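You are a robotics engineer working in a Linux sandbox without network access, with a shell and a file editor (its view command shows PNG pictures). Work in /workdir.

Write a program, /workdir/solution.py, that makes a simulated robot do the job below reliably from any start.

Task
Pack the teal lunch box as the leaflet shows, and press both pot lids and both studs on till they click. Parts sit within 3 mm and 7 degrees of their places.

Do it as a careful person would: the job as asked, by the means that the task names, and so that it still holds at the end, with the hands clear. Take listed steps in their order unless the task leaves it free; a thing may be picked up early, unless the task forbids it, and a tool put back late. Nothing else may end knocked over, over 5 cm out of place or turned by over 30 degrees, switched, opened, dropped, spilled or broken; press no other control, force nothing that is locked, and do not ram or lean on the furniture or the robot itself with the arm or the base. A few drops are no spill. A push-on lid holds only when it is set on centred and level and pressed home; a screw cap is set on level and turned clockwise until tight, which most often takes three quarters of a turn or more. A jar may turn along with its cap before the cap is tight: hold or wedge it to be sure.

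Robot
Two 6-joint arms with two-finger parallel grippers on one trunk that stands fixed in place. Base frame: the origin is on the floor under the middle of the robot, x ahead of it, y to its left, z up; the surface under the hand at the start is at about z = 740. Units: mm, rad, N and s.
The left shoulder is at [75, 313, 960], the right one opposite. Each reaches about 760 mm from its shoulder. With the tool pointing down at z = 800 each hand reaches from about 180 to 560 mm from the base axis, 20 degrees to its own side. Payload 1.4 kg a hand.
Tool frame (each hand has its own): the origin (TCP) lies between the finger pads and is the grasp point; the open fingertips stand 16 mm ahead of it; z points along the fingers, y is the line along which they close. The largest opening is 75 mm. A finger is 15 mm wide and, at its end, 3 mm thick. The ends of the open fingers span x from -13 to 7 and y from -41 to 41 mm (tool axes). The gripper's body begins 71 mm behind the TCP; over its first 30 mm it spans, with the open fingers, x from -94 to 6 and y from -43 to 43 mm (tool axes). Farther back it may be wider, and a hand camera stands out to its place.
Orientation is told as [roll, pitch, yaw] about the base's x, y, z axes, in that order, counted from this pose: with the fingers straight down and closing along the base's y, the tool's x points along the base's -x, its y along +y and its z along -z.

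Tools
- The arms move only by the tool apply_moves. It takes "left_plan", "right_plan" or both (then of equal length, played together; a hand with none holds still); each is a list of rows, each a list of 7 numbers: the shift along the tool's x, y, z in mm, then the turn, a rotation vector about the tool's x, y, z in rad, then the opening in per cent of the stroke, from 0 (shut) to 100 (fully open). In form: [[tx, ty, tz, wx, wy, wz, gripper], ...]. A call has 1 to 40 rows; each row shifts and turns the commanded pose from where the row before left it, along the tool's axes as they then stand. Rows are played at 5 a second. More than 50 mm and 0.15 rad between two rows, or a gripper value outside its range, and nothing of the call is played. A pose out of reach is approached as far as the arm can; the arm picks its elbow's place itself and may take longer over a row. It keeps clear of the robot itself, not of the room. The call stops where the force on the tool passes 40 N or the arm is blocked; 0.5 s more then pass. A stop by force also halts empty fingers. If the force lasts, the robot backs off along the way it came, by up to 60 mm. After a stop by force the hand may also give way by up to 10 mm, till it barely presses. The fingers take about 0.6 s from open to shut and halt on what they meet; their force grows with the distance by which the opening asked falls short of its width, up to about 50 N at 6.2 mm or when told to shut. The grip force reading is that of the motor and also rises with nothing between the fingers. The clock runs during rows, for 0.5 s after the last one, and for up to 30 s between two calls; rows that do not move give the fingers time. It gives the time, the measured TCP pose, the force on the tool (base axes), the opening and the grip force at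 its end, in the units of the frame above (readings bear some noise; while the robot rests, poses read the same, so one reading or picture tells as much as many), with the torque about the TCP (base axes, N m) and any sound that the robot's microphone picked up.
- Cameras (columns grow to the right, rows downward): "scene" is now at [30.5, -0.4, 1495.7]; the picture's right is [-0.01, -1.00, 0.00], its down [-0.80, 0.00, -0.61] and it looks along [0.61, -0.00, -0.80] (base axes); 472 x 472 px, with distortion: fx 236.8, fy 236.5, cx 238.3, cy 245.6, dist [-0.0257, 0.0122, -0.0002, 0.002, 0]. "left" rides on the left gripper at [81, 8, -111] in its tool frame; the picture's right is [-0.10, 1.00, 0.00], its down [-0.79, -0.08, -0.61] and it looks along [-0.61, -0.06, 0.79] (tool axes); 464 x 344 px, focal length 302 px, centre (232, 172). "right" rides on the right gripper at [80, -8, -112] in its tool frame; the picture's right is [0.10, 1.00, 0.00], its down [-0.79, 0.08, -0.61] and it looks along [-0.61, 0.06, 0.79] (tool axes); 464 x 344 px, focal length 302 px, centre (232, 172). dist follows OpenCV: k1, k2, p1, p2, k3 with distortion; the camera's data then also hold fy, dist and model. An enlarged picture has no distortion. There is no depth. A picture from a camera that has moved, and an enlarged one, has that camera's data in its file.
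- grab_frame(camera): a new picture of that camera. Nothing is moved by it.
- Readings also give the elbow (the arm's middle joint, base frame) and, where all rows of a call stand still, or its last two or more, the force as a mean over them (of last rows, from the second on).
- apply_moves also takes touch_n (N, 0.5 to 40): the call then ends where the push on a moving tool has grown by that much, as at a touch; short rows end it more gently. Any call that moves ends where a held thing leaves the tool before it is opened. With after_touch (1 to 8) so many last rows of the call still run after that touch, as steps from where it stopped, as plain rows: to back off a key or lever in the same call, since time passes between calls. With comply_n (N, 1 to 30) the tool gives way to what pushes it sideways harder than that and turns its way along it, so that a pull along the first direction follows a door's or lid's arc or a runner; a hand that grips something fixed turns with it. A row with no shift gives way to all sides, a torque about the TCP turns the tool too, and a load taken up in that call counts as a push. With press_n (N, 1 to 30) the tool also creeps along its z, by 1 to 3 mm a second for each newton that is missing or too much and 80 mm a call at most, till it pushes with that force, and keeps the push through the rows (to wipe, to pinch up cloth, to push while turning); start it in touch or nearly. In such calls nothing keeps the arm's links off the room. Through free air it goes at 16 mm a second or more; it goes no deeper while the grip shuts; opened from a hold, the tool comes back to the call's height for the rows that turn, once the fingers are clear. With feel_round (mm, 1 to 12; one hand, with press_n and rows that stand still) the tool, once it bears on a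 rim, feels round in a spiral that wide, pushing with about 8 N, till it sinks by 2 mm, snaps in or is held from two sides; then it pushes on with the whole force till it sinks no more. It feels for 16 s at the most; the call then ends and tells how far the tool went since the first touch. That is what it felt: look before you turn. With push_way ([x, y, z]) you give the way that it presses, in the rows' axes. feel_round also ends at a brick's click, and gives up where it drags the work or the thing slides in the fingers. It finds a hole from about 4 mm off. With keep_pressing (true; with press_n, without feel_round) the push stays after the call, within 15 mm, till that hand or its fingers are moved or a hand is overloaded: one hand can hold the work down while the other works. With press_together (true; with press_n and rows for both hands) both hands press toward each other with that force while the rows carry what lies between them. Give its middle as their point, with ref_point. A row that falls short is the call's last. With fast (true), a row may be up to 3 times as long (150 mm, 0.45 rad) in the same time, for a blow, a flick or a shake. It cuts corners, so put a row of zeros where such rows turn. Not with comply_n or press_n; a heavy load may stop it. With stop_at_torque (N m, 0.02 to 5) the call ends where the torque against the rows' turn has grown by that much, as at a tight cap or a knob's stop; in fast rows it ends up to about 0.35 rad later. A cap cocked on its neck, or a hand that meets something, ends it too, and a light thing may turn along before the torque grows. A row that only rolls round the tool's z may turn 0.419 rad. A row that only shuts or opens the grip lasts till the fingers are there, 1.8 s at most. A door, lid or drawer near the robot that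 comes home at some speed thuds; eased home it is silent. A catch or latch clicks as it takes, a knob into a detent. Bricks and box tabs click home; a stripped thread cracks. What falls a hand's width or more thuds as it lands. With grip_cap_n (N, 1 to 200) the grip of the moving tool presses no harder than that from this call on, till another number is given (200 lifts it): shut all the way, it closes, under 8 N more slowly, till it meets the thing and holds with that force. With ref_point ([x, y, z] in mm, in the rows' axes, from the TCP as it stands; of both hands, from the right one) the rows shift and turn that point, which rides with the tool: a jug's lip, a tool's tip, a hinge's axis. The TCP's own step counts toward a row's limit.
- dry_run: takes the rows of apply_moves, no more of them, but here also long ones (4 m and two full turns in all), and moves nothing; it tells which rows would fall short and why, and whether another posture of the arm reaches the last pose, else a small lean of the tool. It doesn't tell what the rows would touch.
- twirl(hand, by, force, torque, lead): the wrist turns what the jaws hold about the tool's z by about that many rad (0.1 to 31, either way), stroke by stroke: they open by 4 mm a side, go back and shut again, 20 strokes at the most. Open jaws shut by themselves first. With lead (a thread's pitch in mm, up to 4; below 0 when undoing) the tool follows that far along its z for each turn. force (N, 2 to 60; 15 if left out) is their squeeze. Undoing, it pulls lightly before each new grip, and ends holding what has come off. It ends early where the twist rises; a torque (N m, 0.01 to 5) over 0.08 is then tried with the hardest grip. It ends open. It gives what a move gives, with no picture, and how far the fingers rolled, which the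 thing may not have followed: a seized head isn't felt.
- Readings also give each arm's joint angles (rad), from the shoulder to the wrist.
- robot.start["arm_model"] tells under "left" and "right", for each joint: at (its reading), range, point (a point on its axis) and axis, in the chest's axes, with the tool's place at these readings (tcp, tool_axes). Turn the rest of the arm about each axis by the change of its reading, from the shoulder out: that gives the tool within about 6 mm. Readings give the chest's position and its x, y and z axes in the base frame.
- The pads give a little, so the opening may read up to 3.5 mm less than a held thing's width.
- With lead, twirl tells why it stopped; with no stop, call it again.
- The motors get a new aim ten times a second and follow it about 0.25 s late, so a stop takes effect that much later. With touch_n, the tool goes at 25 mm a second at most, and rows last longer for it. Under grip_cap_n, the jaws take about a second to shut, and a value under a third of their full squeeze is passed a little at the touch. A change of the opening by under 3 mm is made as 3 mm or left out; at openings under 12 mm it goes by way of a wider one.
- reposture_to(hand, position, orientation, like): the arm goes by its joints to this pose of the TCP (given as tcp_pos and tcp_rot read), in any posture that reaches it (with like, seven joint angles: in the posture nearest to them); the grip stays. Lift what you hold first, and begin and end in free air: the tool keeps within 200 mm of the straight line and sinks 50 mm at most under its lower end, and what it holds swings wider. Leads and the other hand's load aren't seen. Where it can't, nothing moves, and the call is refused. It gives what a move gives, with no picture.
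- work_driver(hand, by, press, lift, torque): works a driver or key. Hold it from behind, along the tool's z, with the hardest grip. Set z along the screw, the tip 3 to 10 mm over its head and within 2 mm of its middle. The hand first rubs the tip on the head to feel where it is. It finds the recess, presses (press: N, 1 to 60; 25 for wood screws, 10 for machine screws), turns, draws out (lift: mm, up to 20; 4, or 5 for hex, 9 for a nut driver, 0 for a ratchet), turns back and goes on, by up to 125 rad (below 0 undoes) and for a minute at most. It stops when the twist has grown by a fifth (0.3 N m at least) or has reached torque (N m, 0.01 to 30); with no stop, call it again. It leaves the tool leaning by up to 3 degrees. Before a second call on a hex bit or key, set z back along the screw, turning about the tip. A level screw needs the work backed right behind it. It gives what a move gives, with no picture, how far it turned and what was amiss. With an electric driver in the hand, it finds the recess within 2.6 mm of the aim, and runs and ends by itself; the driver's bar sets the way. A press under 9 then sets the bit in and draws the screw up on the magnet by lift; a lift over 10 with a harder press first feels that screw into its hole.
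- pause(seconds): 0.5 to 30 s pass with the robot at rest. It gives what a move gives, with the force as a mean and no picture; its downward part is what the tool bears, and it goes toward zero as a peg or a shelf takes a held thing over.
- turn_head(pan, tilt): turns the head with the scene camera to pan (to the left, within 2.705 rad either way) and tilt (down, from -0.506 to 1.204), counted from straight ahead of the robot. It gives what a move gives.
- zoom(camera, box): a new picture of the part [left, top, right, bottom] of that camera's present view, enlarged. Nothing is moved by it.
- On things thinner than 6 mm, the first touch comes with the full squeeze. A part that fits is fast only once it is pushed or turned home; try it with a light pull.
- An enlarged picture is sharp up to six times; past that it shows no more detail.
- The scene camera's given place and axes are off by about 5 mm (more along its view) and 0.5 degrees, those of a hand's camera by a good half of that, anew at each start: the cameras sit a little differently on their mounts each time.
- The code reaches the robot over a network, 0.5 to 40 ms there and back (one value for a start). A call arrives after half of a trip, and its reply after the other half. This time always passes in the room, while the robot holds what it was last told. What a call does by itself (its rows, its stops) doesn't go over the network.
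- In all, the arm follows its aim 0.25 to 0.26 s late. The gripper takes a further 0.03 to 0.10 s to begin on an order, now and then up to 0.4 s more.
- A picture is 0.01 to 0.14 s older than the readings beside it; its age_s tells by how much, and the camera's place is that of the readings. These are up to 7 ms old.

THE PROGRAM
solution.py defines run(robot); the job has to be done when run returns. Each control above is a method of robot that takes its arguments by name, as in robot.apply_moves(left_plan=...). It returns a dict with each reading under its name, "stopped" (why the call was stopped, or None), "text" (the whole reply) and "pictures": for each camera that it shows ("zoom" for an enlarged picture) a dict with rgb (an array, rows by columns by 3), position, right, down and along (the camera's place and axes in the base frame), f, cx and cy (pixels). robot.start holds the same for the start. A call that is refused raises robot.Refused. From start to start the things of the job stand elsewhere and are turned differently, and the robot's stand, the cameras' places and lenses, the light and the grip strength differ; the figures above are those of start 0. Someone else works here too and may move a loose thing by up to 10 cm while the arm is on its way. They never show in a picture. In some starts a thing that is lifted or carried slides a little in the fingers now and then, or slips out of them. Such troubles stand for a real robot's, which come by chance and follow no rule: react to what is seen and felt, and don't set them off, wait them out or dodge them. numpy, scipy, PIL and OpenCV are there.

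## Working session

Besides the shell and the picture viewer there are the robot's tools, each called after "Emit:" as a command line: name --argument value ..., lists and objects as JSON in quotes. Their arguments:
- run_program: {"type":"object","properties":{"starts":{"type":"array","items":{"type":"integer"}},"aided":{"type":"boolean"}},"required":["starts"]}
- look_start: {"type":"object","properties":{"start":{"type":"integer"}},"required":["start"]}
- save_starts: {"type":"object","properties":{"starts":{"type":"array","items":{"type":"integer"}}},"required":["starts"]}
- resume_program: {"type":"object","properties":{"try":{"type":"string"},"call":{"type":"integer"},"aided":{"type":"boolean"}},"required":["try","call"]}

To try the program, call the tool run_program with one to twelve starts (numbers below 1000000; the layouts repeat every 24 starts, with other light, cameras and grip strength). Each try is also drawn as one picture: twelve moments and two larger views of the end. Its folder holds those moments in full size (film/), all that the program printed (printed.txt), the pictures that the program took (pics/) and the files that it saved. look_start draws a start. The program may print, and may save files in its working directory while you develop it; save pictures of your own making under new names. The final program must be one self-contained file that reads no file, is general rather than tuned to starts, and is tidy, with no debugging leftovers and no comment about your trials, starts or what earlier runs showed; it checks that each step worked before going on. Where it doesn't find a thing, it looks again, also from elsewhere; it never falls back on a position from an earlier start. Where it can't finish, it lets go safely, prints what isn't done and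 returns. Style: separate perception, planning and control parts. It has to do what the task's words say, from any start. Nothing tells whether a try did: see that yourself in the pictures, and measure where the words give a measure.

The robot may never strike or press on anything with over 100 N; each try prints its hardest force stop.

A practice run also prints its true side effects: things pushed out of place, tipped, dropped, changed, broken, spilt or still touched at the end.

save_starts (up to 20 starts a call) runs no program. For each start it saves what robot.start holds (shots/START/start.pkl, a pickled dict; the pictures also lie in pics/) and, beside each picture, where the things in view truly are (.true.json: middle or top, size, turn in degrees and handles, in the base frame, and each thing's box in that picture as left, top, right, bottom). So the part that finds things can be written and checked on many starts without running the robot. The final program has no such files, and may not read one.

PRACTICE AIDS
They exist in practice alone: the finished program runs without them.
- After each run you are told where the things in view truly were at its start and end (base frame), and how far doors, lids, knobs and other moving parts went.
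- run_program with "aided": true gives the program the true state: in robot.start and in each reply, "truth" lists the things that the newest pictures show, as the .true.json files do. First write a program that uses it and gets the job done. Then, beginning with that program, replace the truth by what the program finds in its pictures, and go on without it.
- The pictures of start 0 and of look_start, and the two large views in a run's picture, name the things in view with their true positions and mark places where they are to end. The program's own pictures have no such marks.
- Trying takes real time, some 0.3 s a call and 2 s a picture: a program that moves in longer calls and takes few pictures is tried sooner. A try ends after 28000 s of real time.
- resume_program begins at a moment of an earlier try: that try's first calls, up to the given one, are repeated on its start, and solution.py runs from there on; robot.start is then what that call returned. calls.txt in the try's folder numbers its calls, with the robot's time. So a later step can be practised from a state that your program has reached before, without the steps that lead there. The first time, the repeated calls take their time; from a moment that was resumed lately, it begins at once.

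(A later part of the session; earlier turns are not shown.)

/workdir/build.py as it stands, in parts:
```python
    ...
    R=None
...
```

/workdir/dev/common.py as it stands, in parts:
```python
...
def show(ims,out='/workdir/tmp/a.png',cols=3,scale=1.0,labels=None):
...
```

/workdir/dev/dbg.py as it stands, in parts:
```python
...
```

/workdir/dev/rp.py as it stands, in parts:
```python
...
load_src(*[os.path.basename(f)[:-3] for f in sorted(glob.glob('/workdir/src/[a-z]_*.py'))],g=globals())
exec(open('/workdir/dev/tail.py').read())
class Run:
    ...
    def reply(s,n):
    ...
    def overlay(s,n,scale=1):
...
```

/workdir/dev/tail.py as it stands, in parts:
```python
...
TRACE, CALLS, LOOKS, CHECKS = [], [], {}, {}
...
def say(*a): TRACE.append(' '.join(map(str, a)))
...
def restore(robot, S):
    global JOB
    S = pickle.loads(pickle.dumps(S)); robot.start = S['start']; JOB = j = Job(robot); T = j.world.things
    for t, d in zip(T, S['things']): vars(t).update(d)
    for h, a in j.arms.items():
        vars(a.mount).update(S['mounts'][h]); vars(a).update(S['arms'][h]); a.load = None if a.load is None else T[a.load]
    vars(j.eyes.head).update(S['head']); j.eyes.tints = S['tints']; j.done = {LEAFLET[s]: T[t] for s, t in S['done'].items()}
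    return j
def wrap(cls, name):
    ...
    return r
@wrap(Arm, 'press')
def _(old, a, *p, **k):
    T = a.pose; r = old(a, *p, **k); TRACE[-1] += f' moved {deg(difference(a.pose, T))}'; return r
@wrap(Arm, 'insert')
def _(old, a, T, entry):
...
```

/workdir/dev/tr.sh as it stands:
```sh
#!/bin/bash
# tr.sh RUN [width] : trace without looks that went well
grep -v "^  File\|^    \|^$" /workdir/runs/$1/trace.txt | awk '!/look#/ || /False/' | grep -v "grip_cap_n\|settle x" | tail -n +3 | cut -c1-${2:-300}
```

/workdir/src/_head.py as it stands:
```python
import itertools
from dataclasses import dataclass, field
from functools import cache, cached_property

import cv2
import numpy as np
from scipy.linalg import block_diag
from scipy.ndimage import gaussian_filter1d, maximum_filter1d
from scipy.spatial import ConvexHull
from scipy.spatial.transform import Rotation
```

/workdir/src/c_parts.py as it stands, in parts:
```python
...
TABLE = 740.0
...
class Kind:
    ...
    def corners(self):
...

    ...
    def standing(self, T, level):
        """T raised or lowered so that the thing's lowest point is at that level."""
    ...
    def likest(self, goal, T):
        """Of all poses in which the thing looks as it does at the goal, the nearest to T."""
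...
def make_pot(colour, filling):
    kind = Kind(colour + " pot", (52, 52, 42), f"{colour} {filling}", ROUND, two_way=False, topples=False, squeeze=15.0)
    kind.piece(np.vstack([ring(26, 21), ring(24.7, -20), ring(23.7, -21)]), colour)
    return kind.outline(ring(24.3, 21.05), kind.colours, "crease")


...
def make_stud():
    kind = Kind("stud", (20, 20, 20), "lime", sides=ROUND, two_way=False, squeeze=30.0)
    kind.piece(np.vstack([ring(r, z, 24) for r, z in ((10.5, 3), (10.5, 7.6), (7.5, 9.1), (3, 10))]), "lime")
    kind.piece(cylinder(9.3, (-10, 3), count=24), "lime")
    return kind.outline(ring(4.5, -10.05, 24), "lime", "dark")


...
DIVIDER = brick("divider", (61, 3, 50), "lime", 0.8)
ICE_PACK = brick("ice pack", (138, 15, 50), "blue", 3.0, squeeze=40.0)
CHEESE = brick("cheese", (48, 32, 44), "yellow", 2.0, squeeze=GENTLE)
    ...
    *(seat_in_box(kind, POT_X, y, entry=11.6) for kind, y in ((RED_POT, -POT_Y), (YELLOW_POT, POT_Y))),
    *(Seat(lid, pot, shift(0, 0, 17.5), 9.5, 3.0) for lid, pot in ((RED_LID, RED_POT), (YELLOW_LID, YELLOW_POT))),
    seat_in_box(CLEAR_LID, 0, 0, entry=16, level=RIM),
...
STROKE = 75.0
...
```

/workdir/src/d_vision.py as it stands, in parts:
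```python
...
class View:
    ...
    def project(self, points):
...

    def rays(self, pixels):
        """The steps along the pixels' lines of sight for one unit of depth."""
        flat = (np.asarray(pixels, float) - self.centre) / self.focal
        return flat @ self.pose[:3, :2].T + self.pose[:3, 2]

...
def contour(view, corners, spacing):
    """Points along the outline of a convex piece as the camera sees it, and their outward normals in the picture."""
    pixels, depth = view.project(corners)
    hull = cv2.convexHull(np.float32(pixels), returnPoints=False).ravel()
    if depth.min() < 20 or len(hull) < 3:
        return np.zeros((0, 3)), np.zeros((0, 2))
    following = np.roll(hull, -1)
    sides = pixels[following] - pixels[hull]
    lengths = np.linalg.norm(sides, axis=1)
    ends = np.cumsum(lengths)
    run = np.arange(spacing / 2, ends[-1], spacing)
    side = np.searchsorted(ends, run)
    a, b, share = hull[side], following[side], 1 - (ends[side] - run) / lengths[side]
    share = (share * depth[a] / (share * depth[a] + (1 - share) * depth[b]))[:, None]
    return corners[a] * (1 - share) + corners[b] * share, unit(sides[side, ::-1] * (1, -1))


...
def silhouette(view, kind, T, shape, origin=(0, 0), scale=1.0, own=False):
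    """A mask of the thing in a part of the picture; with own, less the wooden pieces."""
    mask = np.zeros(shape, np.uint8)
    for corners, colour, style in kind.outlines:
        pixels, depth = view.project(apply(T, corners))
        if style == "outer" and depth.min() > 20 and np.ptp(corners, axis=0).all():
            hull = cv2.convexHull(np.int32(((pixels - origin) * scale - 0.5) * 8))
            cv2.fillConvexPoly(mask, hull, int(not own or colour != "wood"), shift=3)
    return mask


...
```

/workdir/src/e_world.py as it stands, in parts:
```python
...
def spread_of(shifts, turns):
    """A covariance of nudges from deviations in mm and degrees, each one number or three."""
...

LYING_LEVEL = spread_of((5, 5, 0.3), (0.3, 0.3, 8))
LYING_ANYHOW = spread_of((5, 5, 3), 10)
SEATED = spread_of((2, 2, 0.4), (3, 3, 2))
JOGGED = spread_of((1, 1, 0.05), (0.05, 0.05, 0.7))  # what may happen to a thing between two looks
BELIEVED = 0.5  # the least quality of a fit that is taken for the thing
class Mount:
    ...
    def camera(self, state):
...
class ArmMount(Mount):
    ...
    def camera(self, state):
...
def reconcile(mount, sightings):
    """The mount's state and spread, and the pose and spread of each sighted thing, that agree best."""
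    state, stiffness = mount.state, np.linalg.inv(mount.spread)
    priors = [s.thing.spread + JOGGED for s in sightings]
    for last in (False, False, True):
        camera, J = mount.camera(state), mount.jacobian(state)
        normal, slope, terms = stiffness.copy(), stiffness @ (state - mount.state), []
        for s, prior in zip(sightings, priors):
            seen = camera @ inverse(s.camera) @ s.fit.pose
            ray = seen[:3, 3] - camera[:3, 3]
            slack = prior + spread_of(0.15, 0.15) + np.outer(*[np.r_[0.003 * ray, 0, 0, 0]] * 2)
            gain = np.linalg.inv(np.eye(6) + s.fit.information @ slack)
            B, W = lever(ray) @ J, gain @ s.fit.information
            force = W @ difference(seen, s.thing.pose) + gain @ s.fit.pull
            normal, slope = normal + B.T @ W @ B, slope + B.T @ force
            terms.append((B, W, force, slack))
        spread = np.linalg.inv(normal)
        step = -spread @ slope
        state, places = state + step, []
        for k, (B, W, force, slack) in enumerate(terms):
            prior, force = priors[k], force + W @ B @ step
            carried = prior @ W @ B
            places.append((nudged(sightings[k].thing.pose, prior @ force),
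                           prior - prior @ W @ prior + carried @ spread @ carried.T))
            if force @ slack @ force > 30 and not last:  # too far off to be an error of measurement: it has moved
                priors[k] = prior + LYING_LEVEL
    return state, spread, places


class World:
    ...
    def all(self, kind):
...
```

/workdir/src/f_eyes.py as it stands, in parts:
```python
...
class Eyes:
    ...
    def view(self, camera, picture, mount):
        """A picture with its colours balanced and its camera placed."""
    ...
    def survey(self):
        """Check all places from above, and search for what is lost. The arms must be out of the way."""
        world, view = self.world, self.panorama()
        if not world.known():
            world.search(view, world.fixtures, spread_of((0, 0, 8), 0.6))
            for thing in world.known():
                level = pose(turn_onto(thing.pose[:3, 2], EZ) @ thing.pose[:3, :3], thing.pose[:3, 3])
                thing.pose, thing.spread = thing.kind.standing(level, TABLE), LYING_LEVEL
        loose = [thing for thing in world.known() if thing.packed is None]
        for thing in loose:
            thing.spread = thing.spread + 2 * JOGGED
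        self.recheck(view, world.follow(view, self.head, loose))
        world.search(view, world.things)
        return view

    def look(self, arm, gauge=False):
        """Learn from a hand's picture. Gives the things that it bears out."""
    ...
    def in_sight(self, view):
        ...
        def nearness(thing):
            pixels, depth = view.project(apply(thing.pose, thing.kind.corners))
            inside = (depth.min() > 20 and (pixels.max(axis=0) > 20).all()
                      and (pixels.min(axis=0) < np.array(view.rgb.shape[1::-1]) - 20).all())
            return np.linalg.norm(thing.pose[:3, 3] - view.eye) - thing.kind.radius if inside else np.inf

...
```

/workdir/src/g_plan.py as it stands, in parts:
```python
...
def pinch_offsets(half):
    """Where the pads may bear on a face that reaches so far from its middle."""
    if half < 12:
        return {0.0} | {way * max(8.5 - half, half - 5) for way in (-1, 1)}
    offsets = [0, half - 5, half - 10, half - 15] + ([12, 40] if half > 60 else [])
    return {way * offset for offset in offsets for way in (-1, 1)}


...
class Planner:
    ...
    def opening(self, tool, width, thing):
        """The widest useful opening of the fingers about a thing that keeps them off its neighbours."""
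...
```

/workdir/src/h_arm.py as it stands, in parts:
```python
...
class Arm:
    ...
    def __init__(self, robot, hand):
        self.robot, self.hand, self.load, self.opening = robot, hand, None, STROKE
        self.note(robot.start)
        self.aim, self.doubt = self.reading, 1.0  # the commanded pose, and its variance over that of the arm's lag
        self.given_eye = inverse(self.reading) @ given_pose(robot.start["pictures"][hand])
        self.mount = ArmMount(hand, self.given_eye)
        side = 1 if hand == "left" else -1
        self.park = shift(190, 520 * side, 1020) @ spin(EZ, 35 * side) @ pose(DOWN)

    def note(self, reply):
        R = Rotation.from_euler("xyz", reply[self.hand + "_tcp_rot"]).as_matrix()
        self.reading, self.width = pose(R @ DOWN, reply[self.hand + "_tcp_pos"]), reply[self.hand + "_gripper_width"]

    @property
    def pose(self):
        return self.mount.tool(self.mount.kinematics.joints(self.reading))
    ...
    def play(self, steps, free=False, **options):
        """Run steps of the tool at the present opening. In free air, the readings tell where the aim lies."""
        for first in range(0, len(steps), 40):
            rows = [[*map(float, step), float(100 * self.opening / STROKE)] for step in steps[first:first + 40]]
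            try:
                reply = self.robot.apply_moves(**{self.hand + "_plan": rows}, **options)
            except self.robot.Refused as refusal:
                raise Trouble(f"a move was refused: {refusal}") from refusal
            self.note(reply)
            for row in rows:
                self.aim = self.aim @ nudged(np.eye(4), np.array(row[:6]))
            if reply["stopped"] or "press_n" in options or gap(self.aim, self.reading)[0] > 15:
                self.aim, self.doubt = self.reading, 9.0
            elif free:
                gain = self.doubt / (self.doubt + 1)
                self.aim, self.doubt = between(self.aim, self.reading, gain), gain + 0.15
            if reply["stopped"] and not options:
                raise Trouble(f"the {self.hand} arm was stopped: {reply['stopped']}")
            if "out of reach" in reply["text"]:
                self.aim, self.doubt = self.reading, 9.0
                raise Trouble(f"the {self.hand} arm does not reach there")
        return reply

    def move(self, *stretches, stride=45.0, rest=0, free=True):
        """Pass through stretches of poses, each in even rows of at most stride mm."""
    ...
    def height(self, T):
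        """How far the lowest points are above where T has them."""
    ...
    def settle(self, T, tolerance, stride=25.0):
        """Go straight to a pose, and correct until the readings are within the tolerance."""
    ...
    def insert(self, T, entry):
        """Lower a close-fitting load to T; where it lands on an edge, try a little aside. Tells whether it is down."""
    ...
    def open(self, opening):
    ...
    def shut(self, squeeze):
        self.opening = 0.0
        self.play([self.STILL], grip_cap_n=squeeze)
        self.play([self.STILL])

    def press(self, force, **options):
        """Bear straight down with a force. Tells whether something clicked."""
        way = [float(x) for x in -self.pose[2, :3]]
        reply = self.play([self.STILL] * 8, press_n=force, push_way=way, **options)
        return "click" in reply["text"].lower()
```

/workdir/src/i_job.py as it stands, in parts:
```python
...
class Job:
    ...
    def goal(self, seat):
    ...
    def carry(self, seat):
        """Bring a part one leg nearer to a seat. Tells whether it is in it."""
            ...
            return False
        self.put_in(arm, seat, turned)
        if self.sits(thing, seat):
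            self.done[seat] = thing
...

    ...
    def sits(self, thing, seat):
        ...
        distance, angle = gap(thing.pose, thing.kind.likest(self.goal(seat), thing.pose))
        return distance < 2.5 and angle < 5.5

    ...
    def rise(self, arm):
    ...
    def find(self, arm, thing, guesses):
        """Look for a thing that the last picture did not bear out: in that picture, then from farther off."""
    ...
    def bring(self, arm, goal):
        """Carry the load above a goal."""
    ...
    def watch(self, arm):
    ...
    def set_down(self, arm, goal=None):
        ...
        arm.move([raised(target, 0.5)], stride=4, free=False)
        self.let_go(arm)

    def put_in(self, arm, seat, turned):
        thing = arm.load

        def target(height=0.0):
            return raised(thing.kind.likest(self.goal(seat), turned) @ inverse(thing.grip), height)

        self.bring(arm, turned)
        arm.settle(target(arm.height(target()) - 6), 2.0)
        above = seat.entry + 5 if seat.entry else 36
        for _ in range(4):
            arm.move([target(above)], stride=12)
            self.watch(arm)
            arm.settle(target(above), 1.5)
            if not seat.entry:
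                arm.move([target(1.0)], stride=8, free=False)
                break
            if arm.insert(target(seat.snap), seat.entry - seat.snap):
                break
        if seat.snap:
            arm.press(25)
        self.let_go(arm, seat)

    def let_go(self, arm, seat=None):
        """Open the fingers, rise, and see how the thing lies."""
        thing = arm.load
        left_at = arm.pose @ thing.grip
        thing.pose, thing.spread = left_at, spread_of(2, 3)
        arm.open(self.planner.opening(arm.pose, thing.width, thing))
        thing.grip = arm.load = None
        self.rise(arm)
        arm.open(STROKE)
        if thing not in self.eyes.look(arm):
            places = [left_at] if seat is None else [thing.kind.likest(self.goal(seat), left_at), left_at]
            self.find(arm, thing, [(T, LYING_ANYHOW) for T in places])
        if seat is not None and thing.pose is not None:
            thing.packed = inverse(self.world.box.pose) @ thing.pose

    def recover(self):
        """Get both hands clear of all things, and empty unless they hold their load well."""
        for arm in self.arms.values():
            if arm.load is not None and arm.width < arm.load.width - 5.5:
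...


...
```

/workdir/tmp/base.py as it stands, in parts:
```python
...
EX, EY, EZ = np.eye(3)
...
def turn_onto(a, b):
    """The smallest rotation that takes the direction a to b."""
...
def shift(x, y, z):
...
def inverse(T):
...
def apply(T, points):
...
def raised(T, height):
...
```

```bash
cd /workdir; export OMP_NUM_THREADS=1 OPENBLAS_NUM_THREADS=1; grep -v "^  File\|^    " runs/014_start0/trace.txt | sed -n '/== 10 yellow/,$p' | cut -c1-250 | tail -42 | grep -v grip_cap; cd dev; python3 - <<'E'
from rp import *
R=Run('014_start0')
ims=[R.overlay(n,3)[a:a+560,b:b+640] for n,a,b in ((55,150,380),(64,250,380),(82,100,380))]
show(ims,cols=3,labels=[55,64,82])
E
```

```text
   insert 8>10.0(0.1,0.2)F0 4>4.2(0.7,-0.3)F2 -0>0.3(1.0,0.5)F1 -2>-0.5(1.1,-0.3)F2 -> True
   #297 325.7s {'press_n': 25} w 57.4 g 14.0 F [-4.1, 3.7, 19.6]  heard: snap moved [  0.9  -4.4 -12.8  -1.9  -0.2  -0.4]
  look#301 l cam0.6/0.1 redpotlid:85d2 yelpot:18n87 yelpotlid:64d9 lidboa:81
  sits False [ 7.6  5.7 -2.4  1.  -3.6 -0. ]
== 12 yellow pot lid @301 t=328.7
  take yelpotlid left at [547.  27. 781.] w58 lean33 skew0 cost4.7 
  look#303 l cam0.9/0.1 redpotlid:80 yelpot:21n69 yelpotlid:93d8 lidboa:84d2 clelid:80
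  look#311 l held[True [-0.6 -0.1 -0.5 -0.   0.4  0.1]] cam0.1/0.1 redpotlid:93 yelpot:36n57 lidboa:85
  look#313 l held[True [-0.1  0.1  0.  -0.  -0.1 -0. ]] cam0.0/0.0 redpotlid:94 yelpot:29n62 lidboa:84
  look#316 l held[True [ 0.1 -0.1 -0.1  0.2  0.2 -0.1]] cam0.2/0.0 redpotlid:82 yelpot:38n36 lidboa:84
   insert 8>10.8(-0.5,0.0)F1 5>7.2(1.1,-1.0)F0 0>3.3(1.2,-1.6)F0 -2>-0.2(1.0,-1.7)F-0 -> True
   #322 347.8s {'press_n': 25} w 57.4 g 13.5 F [-6.2, 4.6, 18.5]   moved [  1.3  -3.2 -12.5  -1.5  -0.3  -0.1]
  look#326 l cam0.2/0.1 redpotlid:81 yelpot:15n87 yelpotlid:74d9 lidboa:81 clelid:76
  sits False [ 5.8  5.1 -1.4 -0.  -2.8  0. ]
== 12 yellow pot lid @326 t=350.6
  take yelpotlid left at [546.  29. 782.] w58 lean32 skew0 cost4.4 
  look#328 l cam0.6/0.1 redpotlid:86 yelpotlid:95d4 yelpot:30n45 lidboa:70
   settle x3 miss 0.5/1.5
  look#338 l held[True [ 2.6 -0.2  0.2  0.5  0.8 -0.1]] cam0.2/0.0 redpotlid:93 yelpot:31n55
  look#340 l held[True [-0.1  0.   0.1 -0.3 -0.1 -0. ]] cam0.7/0.1 redpotlid:93 yelpot:30n62 lidboa:83
  look#344 l held[True [ 0.2 -0.1 -0.3  0.1  0.2 -0.1]] cam0.4/0.0 redpotlid:84 yelpot:39n33 lidboa:88
   insert 6>7.0(1.2,-0.6)F0 2>2.8(1.6,-1.3)F-0 -2>-0.8(1.4,-1.2)F1 -2>-0.8(1.4,-1.2)F-0 -> True
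   #350 372.1s {'press_n': 25} w 57.4 g 12.3 F [-7.6, 4.5, 22.3]   moved [  1.6  -5.  -15.6  -1.9  -0.4  -0.7]
  look#354 l cam0.5/0.0 redpotlid:83d2 yelpot:17n89 yelpotlid:21n13 lidboa:78
   search [('yelpotlid', array([588., -27., 751.]))]
  sits False [ 59.1  50.  -32.   -9.5  -6.1   0.1]
== 12 yellow pot lid @354 t=375.4
  take yelpotlid right at [588. -27. 751.] w58 lean36 skew0 cost8.1 
  look#357 r cam2.5/0.3 yelpotlid:1n49 yelpot:42n65 redpotlid:69 icepac:47n16
   search [('yelpotlid', None)]
  look#359 r cam0.7/0.2 lunbox:60d3 lidboa:90d2 clelid:91d2 redpotlid:95d2 redpot:60 yelpot:24n90d3
   search [('yelpotlid', None)]
== 12 yellow pot lid @359 t=387.2
  survey#361 cam0.4/0.1 lunbox:60d2 fooboa:90d2 lidboa:97d3 clelid:88 div0:85d2 div1:86d3 div2:38n36 fla:89d3 cuc:91 san0:82d2 san1:72 che:80 stu0:89 stu1:89
   search [('yelpotlid', None)]
   lost: ['yelpotlid'] 0.6s
END ile "solution.py", line 1694, in fill
<run_path>.Hopeless: there is no way to take the yellow pot lid

time 391.6 cpu 28
```

View /workdir/tmp/a.png

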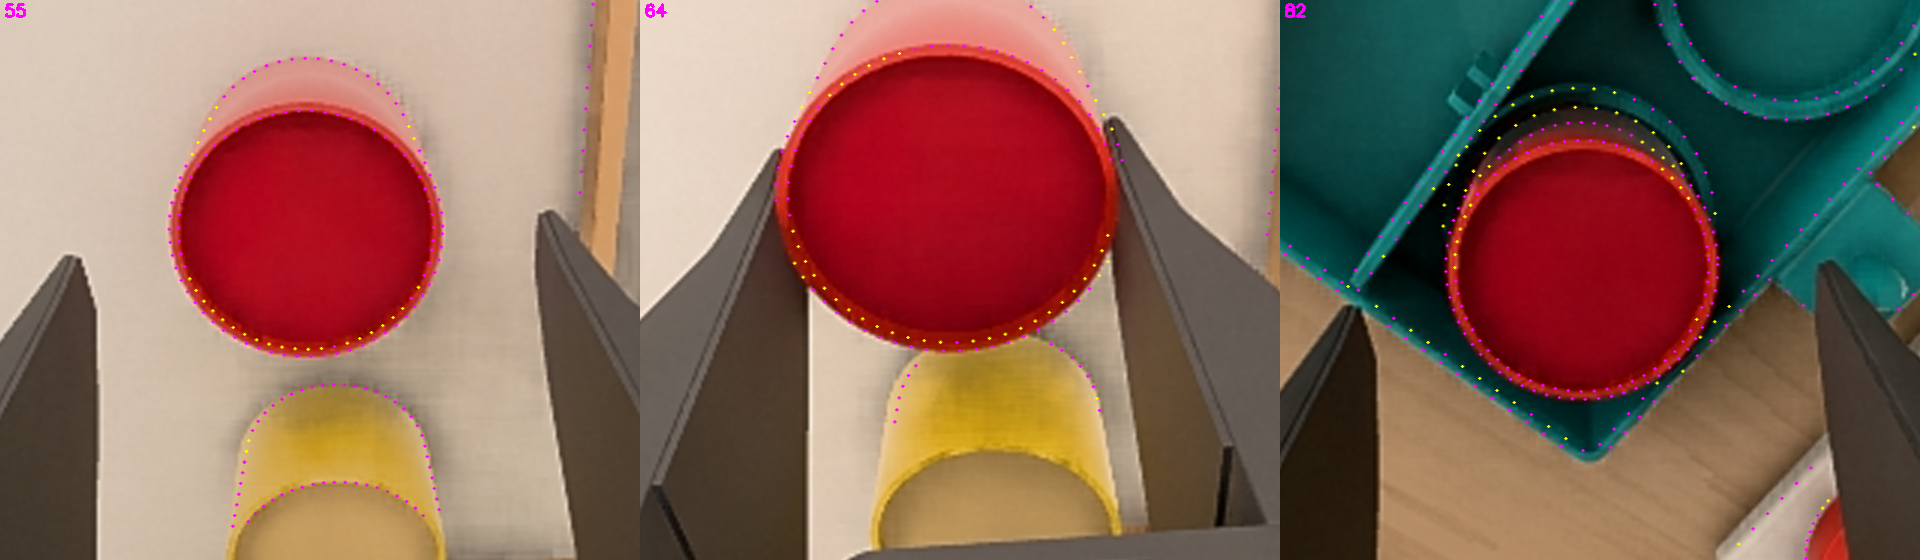

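```bash
cd /workdir; export OMP_NUM_THREADS=1 OPENBLAS_NUM_THREADS=1; grep -v "^  File\|^    " runs/014_start0/trace.txt | sed -n '/== 11 red/,/#297/p' | cut -c1-220 | grep -v grip_cap; cd dev; python3 - <<'E'
from rp import *
R=Run('014_start0')
ns=[n for n in R.looks if 255<n<302];print(ns)
ns=[ns[-7],ns[-2],ns[-1]]
show([cv2.resize(R.overlay(n,2),None,fx=.7,fy=.7,interpolation=cv2.INTER_AREA) for n in ns],cols=3,labels=ns)
E
```

```text
== 11 red pot lid @247 t=265.9
  take redpotlid right at [450. -90. 756.] w58 lean15 skew0 cost3.2 
  look#250 r cam2.7/0.5 lunbox:71 lidboa:96d2 redpotlid:95
   settle x4 miss 1.9/2.0
  look#260 r held[True [-0.8  0.  -0.6 -0.5 -0.6  0.1]] cam0.8/0.2 lunbox:68 lidboa:94
  look#262 r held[True [ 1.  -0.  -1.   0.9 -0.4  0.2]] cam1.1/0.3 lunbox:65 lidboa:83 icepac:83 yelpot:95
  look#266 r held[True [-0.  -0.   0.   0.3 -0.7  0.5]] cam0.5/0.1 lunbox:65 lidboa:87 yelpot:91
   insert 9>7.7(-0.4,-0.5)F1 5>4.6(-0.2,0.6)F1 1>0.3(-0.4,0.7)F2 -2>-0.6(1.3,-0.9)F4 -> True
   #271 294.7s {'press_n': 25} w 57.4 g 14.5 F [-9.2, 2.0, 22.5]  heard: snap moved [  2.1  -2.5 -13.   -2.4  -2.2   0.2]
  look#275 r cam1.0/0.1 lunbox:64 lidboa:89 redpotlid:96d12 yelpot:94 redpot:25n108
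  sits True [-0.2  1.2  1.   0.2 -0.1 -0. ]
== 12 yellow pot lid @275 t=297.7
  take yelpotlid left at [321.  52. 746.] w58 lean29 skew0 cost3.2 
  look#278 l cam3.2/0.3 lunbox:70 san0:92d2 yelpotlid:95 lidboa:29n19
  look#286 l held[True [-0.8 -0.1  1.   0.2 -0.7 -0.5]] cam0.5/0.0 san0:86 lidboa:32n16
  look#288 l held[True [ 0.2  0.  -0.3 -0.1  0.   0.4]] cam1.5/0.1 redpotlid:82 yelpot:66 lidboa:86
  look#291 l held[True [ 0.  -0.   0.   0.2  0.1  0. ]] cam0.3/0.1 redpotlid:84 yelpot:54 lidboa:88
   insert 8>10.0(0.1,0.2)F0 4>4.2(0.7,-0.3)F2 -0>0.3(1.0,0.5)F1 -2>-0.5(1.1,-0.3)F2 -> True
   #297 325.7s {'press_n': 25} w 57.4 g 14.0 F [-4.1, 3.7, 19.6]  heard: snap moved [  0.9  -4.4 -12.8  -1.9  -0.2  -0.4]
[260, 262, 266, 275, 278, 286, 288, 291, 301]
```

View /workdir/tmp/a.png

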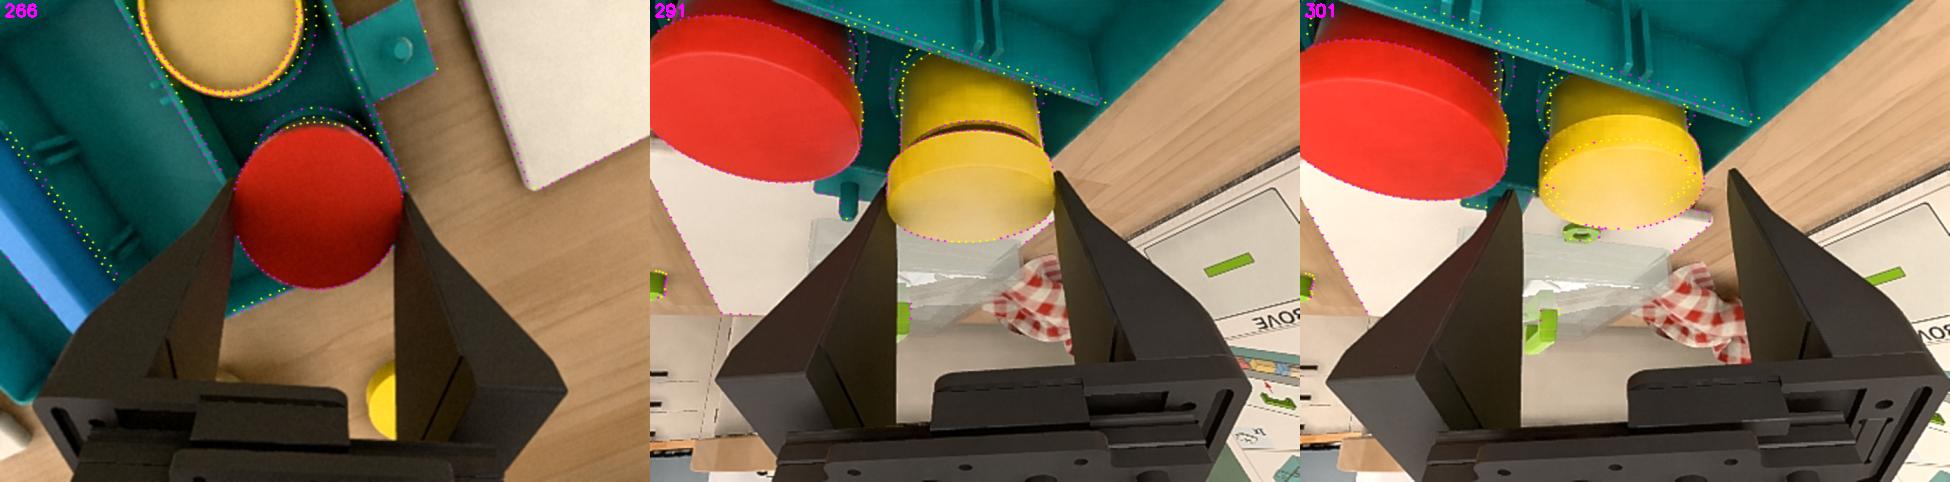

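```bash
cd /workdir && python3 - <<'E'
def edit(f,*pairs):
    s=open(f).read()
    for a,b in pairs:
        assert a in s,(f,a[:60]); s=s.replace(a,b)
    open(f,'w').write(s)
open('dev/ed.py','w').write('''def edit(f,*pairs):
    f='/workdir/'+f;s=open(f).read()
    for a,b in pairs:
        if isinstance(a,tuple): i=s.index(a[0]);a=s[i:s.index(a[1],i+1)] if a[1] else s[i:]
        assert a in s,(f,a[:70]); s=s.replace(a,b)
    open(f,'w').write(s)
''')
exec(open('dev/ed.py').read())
edit('src/d_vision.py',('''    def rays(self''','''    def in_front(self, corners):
        """Of a convex piece, the part that lies in front of the camera."""
        depth = (corners - self.eye) @ self.pose[:3, 2] - 25.0
        front = depth > 0
        a, b = corners[front, None], corners[None, ~front]
        share = depth[front, None] / (depth[front, None] - depth[None, ~front])
        return np.vstack([corners[front], (a + (b - a) * share[..., None]).reshape(-1, 3)])

    def rays(self'''),
('''    pixels, depth = view.project(corners)
    hull = cv2.convexHull(np.float32(pixels), returnPoints=False).ravel()
    if depth.min() < 20 or len(hull) < 3:
''','''    corners = view.in_front(corners)
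    pixels, depth = view.project(corners)
    hull = cv2.convexHull(np.float32(pixels), returnPoints=False).ravel() if len(corners) else []
    if len(hull) < 3:
'''),
('''        pixels, depth = view.project(apply(T, corners))
        if style == "outer" and depth.min() > 20 and np.ptp(corners, axis=0).all():''','''        pixels, _ = view.project(view.in_front(apply(T, corners)))
        if style == "outer" and len(pixels) and np.ptp(corners, axis=0).all():'''))
edit('src/f_eyes.py',('''            pixels, depth = view.project(apply(thing.pose, thing.kind.corners))
            inside = (depth.min() > 20 and (pixels''','''            pixels, _ = view.project(view.in_front(apply(thing.pose, thing.kind.corners)))
            inside = (len(pixels) and (pixels'''),
('''                level = pose(turn_onto(thing.pose[:3, 2], EZ) @ thing.pose[:3, :3], thing.pose[:3, 3])
                thing.pose, thing.spread = thing.kind.standing(level, TABLE), LYING_LEVEL
''','''                thing.pose, thing.spread = thing.kind.standing(levelled(thing.pose), TABLE), LYING_FLAT
'''))
edit('src/e_world.py',('''LYING_LEVEL =''','''def levelled(T):
    """T turned the least so that one of its axes is upright."""
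    axis = T[:3, np.abs(T[2, :3]).argmax()]
    return pose(turn_onto(axis * np.sign(axis[2]), EZ) @ T[:3, :3], T[:3, 3])


LYING_FLAT = spread_of((5, 5, 0.05), (0.03, 0.03, 8))  # the box and the boards tell where the table's top is
LET_GO = spread_of((1.5, 1.5, 0.4), (0.6, 0.6, 2.5))
LYING_LEVEL ='''),
("JOGGED = spread_of((1, 1, 0.05), (0.05, 0.05, 0.7))","JOGGED = spread_of((1, 1, 0.005), (0.003, 0.003, 0.7))"),
("priors[k] = prior + LYING_LEVEL","priors[k] = prior + LYING_FLAT"))
edit('src/c_parts.py',("shift(0, 0, 17.5), 9.5, 3.0)","shift(0, 0, 18), 9.0, 2.0)"),("two_way=False, topples=False, squeeze=15.0)\n\n\ndef make_stud","two_way=False, topples=False, squeeze=35.0)\n\n\ndef make_stud"),("squeeze=30.0","squeeze=40.0"))
edit('src/g_plan.py',("return {0.0} | {way * max(8.5 - half, half - 5) for way in (-1, 1)}","return {0.0} | {way * max(least - half, half - 5) for way in (-1, 1) for least in (8.5, 10)}"))
edit('src/h_arm.py',(('    def press(',None),'''    def press(self, T):
        """Bear down below T, harder step by step, till something clicks; then ease off. Tells whether it clicked."""
        for depth in range(4, 29, 4):
            if self.clicked or self.force[2] > 27:
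                break
            self.move([raised(T, -depth)], stride=2, free=False)
        self.move([raised(T, min(self.height(T), 0) + 1)], stride=8, free=False)
        return self.clicked
'''),
('''reply[self.hand + "_gripper_width"]
''','''reply[self.hand + "_gripper_width"]
        self.force = reply[self.hand + "_ft_force"]
        self.clicked |= any(sound in reply.get("text", "") for sound in ("snap", "click"))
'''),
("        self.note(robot.start)\n","        self.clicked = False\n        self.note(robot.start)\n"),
(' or "press_n" in options',''),
("        self.opening = 0.0\n","        self.opening, self.clicked = 0.0, False\n"))
edit('src/i_job.py',(('    def put_in(','    def recover('),'''    def put_in(self, arm, seat, turned):
        """Bring the load into its seat and let it go. Tells whether it went in."""
        thing = arm.load

        def target(height=0.0):
            return raised(thing.kind.likest(self.goal(seat), turned) @ inverse(thing.grip), height)

        self.bring(arm, turned)
        arm.settle(target(arm.height(target()) - 6), 2.0)
        above, down = seat.entry + 5 if seat.entry else 36, True
        for _ in range(4):
            arm.move([target(above)], stride=12)
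            self.watch(arm)
            arm.settle(target(above), 1.5)
            if not seat.entry:
                arm.move([target(1.0)], stride=8, free=False)
                break
            if down := arm.insert(target(seat.snap), seat.entry - seat.snap):
                break
        if seat.snap and down:
            down = arm.press(target())
        self.let_go(arm, self.goal(seat)[2, 3])
        if thing.pose is not None:
            thing.packed = inverse(self.world.box.pose) @ thing.pose
        return down

    def let_go(self, arm, level):
        """Open the fingers, rise, and see how the thing lies; its origin should be at that level."""
        thing = arm.load
        left_at = arm.pose @ thing.grip
        resting = raised(levelled(left_at), level - left_at[2, 3])
        thing.pose, thing.spread = resting, LET_GO
        arm.open(self.planner.opening(arm.pose, thing.width, thing))
        thing.grip = arm.load = None
        self.rise(arm)
        arm.open(STROKE)
        if thing not in self.eyes.look(arm):
            self.find(arm, thing, [(resting, LYING_LEVEL), (left_at, LYING_ANYHOW)])

'''),
("        self.let_go(arm)\n","        self.let_go(arm, spot[2, 3])\n"),
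('''        self.put_in(arm, seat, turned)
        if self.sits(thing, seat):''','''        if self.put_in(arm, seat, turned) and self.sits(thing, seat):'''),
("return distance < 2.5 and angle < 5.5","return distance < (4.0 if seat.entry else 2.3) and angle < 5.0"))
edit('dev/tail.py',(("@wrap(Arm, 'press')","@wrap(Arm, 'insert')"),'''@wrap(Arm, 'press')
def _(old, a, T):
    say('   press'); a.watch = T; r = old(a, T); a.watch = None; TRACE[-1] += f' -> {r}'; return r
'''))
E
cd dev; export OMP_NUM_THREADS=1 OPENBLAS_NUM_THREADS=1; python3 rp.py 014_start0 288 291 v | tail -3;  (ONLY=11,12,13,14,15 python3 pl1.py 0 1 2 3 4 5 > ../tmp/o1.txt 2>&1 &  ONLY=11,12,13,14,15 python3 pl1.py 6 7 8 9 10 11 > ../tmp/o2.txt 2>&1; wait); cat ../tmp/o1.txt ../tmp/o2.txt | sed 's/p\[[^]]*\]//g'
```

```text
== 0 0 s: red pot l r3.0 w58 L23 ; y pot lid l3.0 w58 L22 ; clear lid r1.9 w69 L53 ; stud l2.0 w20 L45 ; stud r1.5 w20 L30 
== 1 0 s: red pot l r2.6 w58 L0 ; y pot lid r3.0 w58 L22 ; clear lid r1.0 w69 L30 ; stud l2.3 w20 L45 ; stud r0.9 w20 L0 
== 2 0 s: red pot l l2.8 w58 L0 ; y pot lid l3.0 w58 L9 ; clear lid r2.0 w13 L53 ; stud l1.5 w20 L30 ; stud l14.6 w20 L45s20 > l1.1 w20 L8 
== 3 0 s: red pot l r2.7 w58 L0 ; y pot lid r2.7 w58 L0 ; clear lid r0.6 w69 L8 ; stud r2.0 w20 L22 ; stud r0.9 w20 L0 
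== 4 1 s: red pot l r3.2 w58 L7 ; y pot lid r3.2 w58 L30 ; clear lid r1.7 w69 L45 ; stud r4.7 w20 L0 > l0.9 w20 L0 ; stud r3.7 w20 L45 
== 5 1 s: red pot l r2.7 w58 L0 ; y pot lid r3.0 w58 L23 ; clear lid r1.0 w69 L30 ; stud r4.6 w20 L0 > l0.9 w20 L0 ; stud r0.9 w20 L0 
== 6 0 s: red pot l r2.6 w58 L0 ; y pot lid r3.7 w58 L30 ; clear lid r1.1 w69 L30 ; stud l1.9 w20 L37 ; stud r0.9 w20 L0 
== 7 0 s: red pot l r3.0 w58 L23 ; y pot lid l3.2 w58 L22 ; clear lid r1.9 w69 L53 ; stud r8.9 w20 L45s4 > l0.9 w20 L0 ; stud r1.6 w20 L30 
== 8 0 s: red pot l r2.8 w58 L0 ; y pot lid r3.7 w58 L23 ; clear lid r1.0 w69 L30 ; stud l1.1 w20 L15 ; stud r0.9 w20 L0 
== 9 0 s: red pot l r2.7 w58 L0 ; y pot lid r2.8 w58 L15 ; clear lid r0.9 w69 L23 ; stud l1.1 w20 L0 ; stud r0.9 w20 L0 
== 10 0 s: red pot l r2.6 w58 L0 ; y pot lid r3.0 w58 L22 ; clear lid r1.0 w69 L30 ; stud r4.7 w20 L0 > l0.9 w20 L0 ; stud r0.9 w20 L0 
== 11 1 s: red pot l r2.6 w58 L0 ; y pot lid r2.8 w58 L15 ; clear lid r1.0 w69 L30 ; stud r4.6 w20 L0 > l0.9 w20 L0 ; stud r0.9 w20 L0 Traceback (most recent call last):
  File "/workdir/dev/rp.py", line 38, in <module>
    show([R.reply(n)['pictures'].popitem()[1]['rgb'] if 'raw' in sys.argv else R.overlay(n,int(o.get('s',1))) for n in ns],cols=int(o.get('c',3)),labels=ns)
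                                                                               ~~~~~~~~~^^^^^^^^^^^^^^^^^^^^^
  File "/workdir/dev/rp.py", line 26, in overlay
    j,v=s.redo(n);h=s.looks[n]['hand'];W=j.world;items=[(t.kind,t.pose,W.solids(but=t)) for t in W.known()]
        ~~~~~~^^^
  File "/workdir/dev/rp.py", line 21, in redo
    j=s.job(n);h=s.looks[n]['hand']
  File "/workdir/dev/rp.py", line 19, in job
    return restore(f,s.looks[n][which] if n in s.looks and which!='check' else s.log['checks'][n])
  File "<string>", line 33, in restore
  File "/workdir/src/i_job.py", line 16, in __init__
    self.arms = {hand: Arm(robot, hand) for hand in HANDS}
                       ~~~^^^^^^^^^^^^^
  File "/workdir/src/h_arm.py", line 20, in __init__
    self.note(robot.start)
    ~~~~~~~~~^^^^^^^^^^^^^
  File "/workdir/src/h_arm.py", line 30, in note
    self.force = reply[self.hand + "_ft_force"]
                 ~~~~~^^^^^^^^^^^^^^^^^^^^^^^^^
KeyError: 'left_ft_force'
```

```bash
cd /workdir && python3 - <<'E'
exec(open('dev/ed.py').read())
edit('dev/tail.py',("robot.start = S['start'];","robot.start = {**S['start'], 'left_ft_force': [0, 0, 0], 'right_ft_force': [0, 0, 0]};"))
E
cd dev; export OMP_NUM_THREADS=1 OPENBLAS_NUM_THREADS=1; python3 rp.py 014_start0 288 291 v | tail -3; cd ..; python3 build.py only=9,10,11,12,13,14,15
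```

```text
  look#288 l held[True [ 0.2  0.  -0.3 -0.1  0.   0.4]] cam1.7/0.1 lunbox:64 redpotlid:82 yelpot:67 lidboa:86
  look#291 l held[True [ 0.  -0.   0.   0.2  0.1  0. ]] cam0.3/0.1 redpotlid:84 yelpot:54 lidboa:88
2005 lines
```

Emit:
run_program --starts '[0,1]'

```text
start 0: the program ran to its end; ended at 77 s after 55 calls; force stops 0; side effects: none; picture: runs/015_start0/film.png
truly, at the start (base frame, mm): teal lunch box middle [513.0, 111.0, 765.0], turned -93.0 degrees; ice pack middle [618.0, 487.0, 775.0], turned -90.0 degrees; divider middle [546.0, 315.0, 775.0], turned -90.0 degrees; divider middle [581.0, 315.0, 775.0], turned -90.0 degrees; divider middle [616.0, 315.0, 775.0], turned -90.0 degrees; ham sandwich middle [531.0, 603.0, 769.0], turned 77.0 degrees; ham sandwich middle [368.0, 158.0, 763.0], turned -69.0 degrees; cheese block middle [685.0, 529.0, 762.0], turned 81.0 degrees; flapjack middle [458.0, 307.0, 771.0], turned -90.0 degrees; cucumber chunk middle [341.0, 349.0, 762.0], turned 36.0 degrees; red pot middle [542.0, 475.0, 771.0], turned -90.0 degrees; yellow pot middle [542.0, 393.0, 771.0], turned -90.0 degrees; clear lunch box lid middle [566.0, -203.0, 778.0], turned -90.0 degrees; red pot lid middle [452.0, -88.0, 756.0], turned -90.0 degrees; yellow pot lid middle [323.0, 53.0, 746.0], turned -1.0 degrees; press stud middle [373.0, -265.0, 750.0], turned -69.0 degrees
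truly, at the end (base frame, mm): teal lunch box middle [569.0, 92.0, 765.0], turned -94.0 degrees; ice pack middle [618.0, 487.0, 775.0], turned -90.0 degrees; divider middle [546.0, 315.0, 775.0], turned -90.0 degrees; divider middle [581.0, 315.0, 775.0], turned -90.0 degrees; divider middle [616.0, 315.0, 775.0], turned -90.0 degrees; ham sandwich middle [531.0, 603.0, 769.0], turned 77.0 degrees; ham sandwich middle [368.0, 158.0, 763.0], turned -69.0 degrees; cheese block middle [685.0, 529.0, 762.0], turned 81.0 degrees; flapjack middle [458.0, 307.0, 771.0], turned -90.0 degrees; cucumber chunk middle [341.0, 349.0, 762.0], turned 36.0 degrees; red pot middle [529.0, 21.0, 765.0], turned -120.0 degrees; yellow pot middle [542.0, 393.0, 771.0], turned -90.0 degrees; clear lunch box lid middle [566.0, -203.0, 778.0], turned -90.0 degrees; red pot lid middle [452.0, -88.0, 756.0], turned -90.0 degrees; yellow pot lid middle [323.0, 53.0, 746.0], turned -1.0 degrees; press stud middle [373.0, -265.0, 750.0], turned -69.0 degrees
Not done: Hopeless('there is no way to take the yellow pot')

start 1: the program ran to its end; ended at 325 s after 294 calls; force stops 0; side effects: none; picture: runs/015_start1/film.png
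truly, at the start (base frame, mm): teal lunch box middle [515.0, 12.0, 765.0], turned -90.0 degrees; ice pack middle [573.0, 510.0, 765.0], turned 177.0 degrees; divider middle [552.0, 207.0, 775.0], turned -91.0 degrees; divider middle [587.0, 206.0, 775.0], turned -91.0 degrees; divider middle [622.0, 206.0, 775.0], turned -91.0 degrees; ham sandwich middle [281.0, 267.0, 763.0], turned 76.0 degrees; ham sandwich middle [301.0, 401.0, 763.0], turned 162.0 degrees; cheese block middle [484.0, 377.0, 772.0], turned 55.0 degrees; flapjack middle [463.0, 200.0, 771.0], turned -91.0 degrees; cucumber chunk middle [359.0, 166.0, 762.0], turned -130.0 degrees; red pot middle [568.0, 366.0, 771.0], turned -128.0 degrees; yellow pot middle [549.0, 285.0, 771.0], turned -91.0 degrees; clear lunch box lid middle [566.0, -303.0, 778.0], turned -90.0 degrees; red pot lid middle [452.0, -188.0, 756.0], turned -90.0 degrees; yellow pot lid middle [311.0, 50.0, 746.0], turned 41.0 degrees; press stud middle [308.0, -371.0, 750.0], turned -134.0 degrees
truly, at the end (base frame, mm): teal lunch box middle [515.0, -1.0, 765.0], turned -87.0 degrees; ice pack middle [573.0, 510.0, 765.0], turned 177.0 degrees; divider middle [552.0, 207.0, 775.0], turned -91.0 degrees; divider middle [587.0, 206.0, 775.0], turned -91.0 degrees; divider middle [622.0, 206.0, 775.0], turned -91.0 degrees; ham sandwich middle [281.0, 267.0, 763.0], turned 76.0 degrees; ham sandwich middle [301.0, 401.0, 763.0], turned 162.0 degrees; cheese block middle [484.0, 377.0, 772.0], turned 55.0 degrees; flapjack middle [463.0, 200.0, 771.0], turned -91.0 degrees; cucumber chunk middle [359.0, 166.0, 762.0], turned -130.0 degrees; red pot middle [485.0, -78.0, 772.0], turned -88.0 degrees; yellow pot middle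 [554.0, -73.0, 765.0], turned -62.0 degrees; clear lunch box lid middle [566.0, -303.0, 778.0], turned -90.0 degrees; red pot lid middle [482.0, -72.0, 789.0], turned -71.0 degrees; yellow pot lid middle [311.0, 50.0, 746.0], turned 41.0 degrees; press stud middle [308.0, -371.0, 750.0], turned -134.0 degrees
Not done: Hopeless('there is no way to take the red pot lid')
```

```bash
cd /workdir; grep -v "^  File\|^    " runs/015_start0/trace.txt | tail -n +10 | cut -c1-200 | grep -v grip_cap; echo; dev/tr.sh 015_start1 260 | head -50
```

```text
== 9 red pot @24 t=44.4
  take redpot left at [540. 474. 771.] w52 lean30 skew0 cost0.8 
  look#26 l cam10.0/0.8 fooboa:3n58 redpot:2n108 san1:0n10 icepac:0n37 yelpot:10n108 div2:17n28 div1:85 che:23n16 div0:0n18
   search [('redpot', array([500., 484., 771.]))]
== 9 red pot @26 t=48.1
  take redpot left at [500. 484. 771.] w52 lean22 skew0 cost0.7 
  look#28 l cam6.8/0.9 fooboa:2n67 redpot:72 san1:2n62 icepac:0n27 yelpot:7n78 div2:68
  look#37 l held[True [-0.8 -0.4 -0.3  0.9  0.7 -0.9]] cam0.0/0.0 fooboa:4n47 san1:15n77 icepac:1n12 yelpot:9n42 div2:42n14
  look#39 l held[True [ 0.3  0.4 -0.1 -0.4  0.2  0.9]] cam1.2/1.1 lunbox:81 lidboa:37n39 redpotlid:0n55
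  look#42 l held[True [-0.   0.3 -0.1 -0.4 -0.1  0. ]] cam0.8/0.1 lunbox:72 lidboa:17n31 redpotlid:1n42
   insert 12>13.4(-1.4,1.5)F1 9>10.3(-0.1,-0.0)F0 5>6.1(1.3,-0.7)F2 1>1.1(1.3,-0.8)F0 -2>0.1(1.5,-0.6)F4 -> True
  look#53 l cam0.7/0.1 lunbox:74 redpot:74 lidboa:34n55 redpotlid:0n43
  sits True [-0.2 -0.4  0.3  0.3  0.   0. ]
== 10 yellow pot @53 t=73.7
  take yelpot left at [540. 393. 771.] w52 lean38 skew0 cost1.2 
  look#55 l cam3.3/0.4 fooboa:9n53 icepac:0n26 yelpot:9n100 div2:67d4 fla:0n35 div1:83d2 div0:0n31
   search [('yelpot', array([707., 440., 766.]))]
== 10 yellow pot @55 t=76.9
END 
<run_path>.Hopeless: there is no way to take the yellow pot

time 76.9 cpu 16

   lost: [] 10.5s
== 9 red pot @25 t=43.2
  take redpot left at [573. 359. 771.] w52 lean30 skew0 cost0.8 
   insert 10>11.0(0.4,0.3)F0 6>8.4(0.3,-0.3)F-0 2>4.9(0.5,0.2)F1 -2>0.9(-0.2,0.5)F3 -2>0.9(-0.2,0.5)F2 -> True
  sits True [-0.2 -0.3  0.3 -0.3  0.4 -0. ]
== 10 yellow pot @50 t=71.6
  take yelpot left at [553. 281. 771.] w52 lean37 skew0 cost1.1 
   insert 14>16.4(1.3,0.2)F0 10>11.7(0.8,1.6)F0 6>8.1(1.8,0.2)F-0 2>4.6(1.4,-0.0)F0 -2>1.3(1.5,0.3)F1 -2>1.3(1.5,0.3)F1 -> True
  sits True [-0.2 -0.2 -0.  -0.   0.3  0. ]
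== 11 red pot lid @76 t=98.6
  take redpotlid right at [ 453. -193.  756.] w58 lean0 skew0 cost2.6 
   insert 8>8.5(0.4,-0.8)F1 4>5.6(0.9,-0.2)F2 -0>4.1(0.2,1.9)F6 -2>3.1(-0.5,2.0)F7 -> True
   press -4>2.3(-0.8,3.1)F11 -8>0.7(-1.7,4.1)F14
   #99 131.4s {} w 56.9 g 29.1 F [-4.2, -3.2, 11.8]  heard: snap -12>-2.9(-1.4,5.7)F12 -2>-0.4(-0.1,3.7)F2 -> True
  sits False [-4.7 -0.4  0.3  0.4  0.1 -0. ]
== 11 red pot lid @104 t=135.1
  take redpotlid right at [482. -68. 783.] w58 lean0 skew0 cost3.8 
   insert 7>9.9(-0.3,-0.3)F3 3>9.0(-0.3,-0.6)F6 X 12>10.9(-0.0,-0.7)F-1 5>9.1(-0.4,-0.9)F7 1>8.2(-0.4,-0.5)F10 X 11>12.3(1.9,1.0)F-1 4>8.7(1.2,0.6)F5 0>7.4(1.0,0.8)F9 X 10>10.3(1.5,0.1)F-0 3>8.4(1.4,0.4)F6 -1>7.2(1.1,0.2)F11 X 10>10.1(0.3,0.4)F-1 3>8.3(-0.1,0.
   insert 6>9.0(-0.2,0.0)F5 2>7.7(-0.3,-0.5)F9 X 11>9.8(-0.2,-0.6)F-1 4>8.0(-0.2,-0.3)F5 -0>7.2(-0.4,-0.4)F11 X 10>11.8(1.9,2.2)F-1 3>5.2(0.5,3.0)F3 -1>0.4(0.0,3.4)F0 -2>-1.1(0.3,3.4)F0 -> True
   press -4>-0.4(0.6,2.3)F7 -8>-1.9(0.5,2.2)F11 -12>-2.4(0.6,2.0)F13 -16>-3.4(0.6,1.7)F17 -4>-4.3(0.4,1.5)F22 -24>-15.9(-1.8,-2.5)F34 -15>-10.7(0.0,-1.2)F29 -> False
== 11 red pot lid @162 t=196.9
  take redpotlid right at [483. -69. 783.] w58 lean1 skew0 cost3.8 
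   insert 7>9.4(-0.4,1.6)F1 3>8.4(-0.4,1.6)F8 -1>7.5(-0.6,2.3)F10 X 10>11.9(0.5,1.9)F-2 3>8.4(0.8,2.2)F6 -1>7.0(0.7,2.5)F10 X 10>9.6(0.1,1.9)F-2 3>8.0(0.3,2.1)F5 -1>7.1(0.4,2.4)F11 X 10>10.5(-0.9,3.1)F-1 3>7.9(-0.4,2.5)F5 -1>6.6(-0.7,3.8)F9 X 9>9.1(0.0,2.8)F-2
   insert 9>11.1(0.3,0.7)F0 5>8.5(0.6,0.9)F4 1>8.1(0.4,0.9)F9 X 11>11.4(1.0,1.3)F-2 4>8.5(1.3,1.2)F5 0>7.6(0.8,1.6)F12 X 11>10.0(0.6,0.8)F-1 3>8.5(1.1,0.6)F7 -1>7.5(0.5,1.3)F11 X 10>11.4(0.5,1.2)F-2 3>8.0(0.5,1.3)F4 -1>7.0(0.6,1.0)F10 X 10>9.5(1.4,0.0)F-2 3>8.
   insert 8>9.5(0.9,-0.3)F0 4>8.6(0.7,0.1)F6 -1>7.5(0.7,-0.1)F9 X 11>11.7(1.5,-0.0)F-1 3>8.5(1.7,0.1)F5 -1>7.5(1.2,0.4)F9 X 11>10.6(1.5,-0.7)F-3 3>8.9(1.2,-0.7)F6 -1>7.6(1.4,-0.6)F8 X 11>11.0(1.3,-0.4)F-1 4>8.6(1.4,-0.5)F2 -0>7.7(1.2,-0.3)F8 X 11>11.1(2.2,-1.2
   insert 9>10.0(0.7,0.3)F1 5>8.3(0.7,0.2)F4 1>7.7(0.7,0.3)F9 X 11>10.6(0.4,0.4)F-1 4>8.4(0.6,0.6)F5 -0>7.5(-0.2,1.4)F10 X 10>9.9(0.5,-0.1)F-2 3>8.3(0.5,0.3)F4 -1>7.5(0.1,0.7)F10 X 10>11.2(0.2,-0.0)F1 3>7.9(-0.2,-0.1)F6 -1>7.2(-0.8,0.3)F10 X 10>9.6(0.2,-0.5)F-
   search [('redpotlid', None)]
   search [('redpotlid', None)]
== 11 red pot lid @284 t=320.7
  survey#286 cam0.2/0.0 lunbox:69d12 fooboa:88 lidboa:97d3 clelid:87 icepac:95 div0:87 div1:64 div2:64 yelpotlid:96 fla:89 cuc:92 san0:72 san1:71 che:94 stu0:87 stu1:87
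   search [('redpotlid', None)]
   lost: ['redpotlid'] 0.7s
END   File "solution.py", line 1716, in fill
<run_path>.Hopeless: there is no way to take the red pot lid
time 324.7 cpu 23
```

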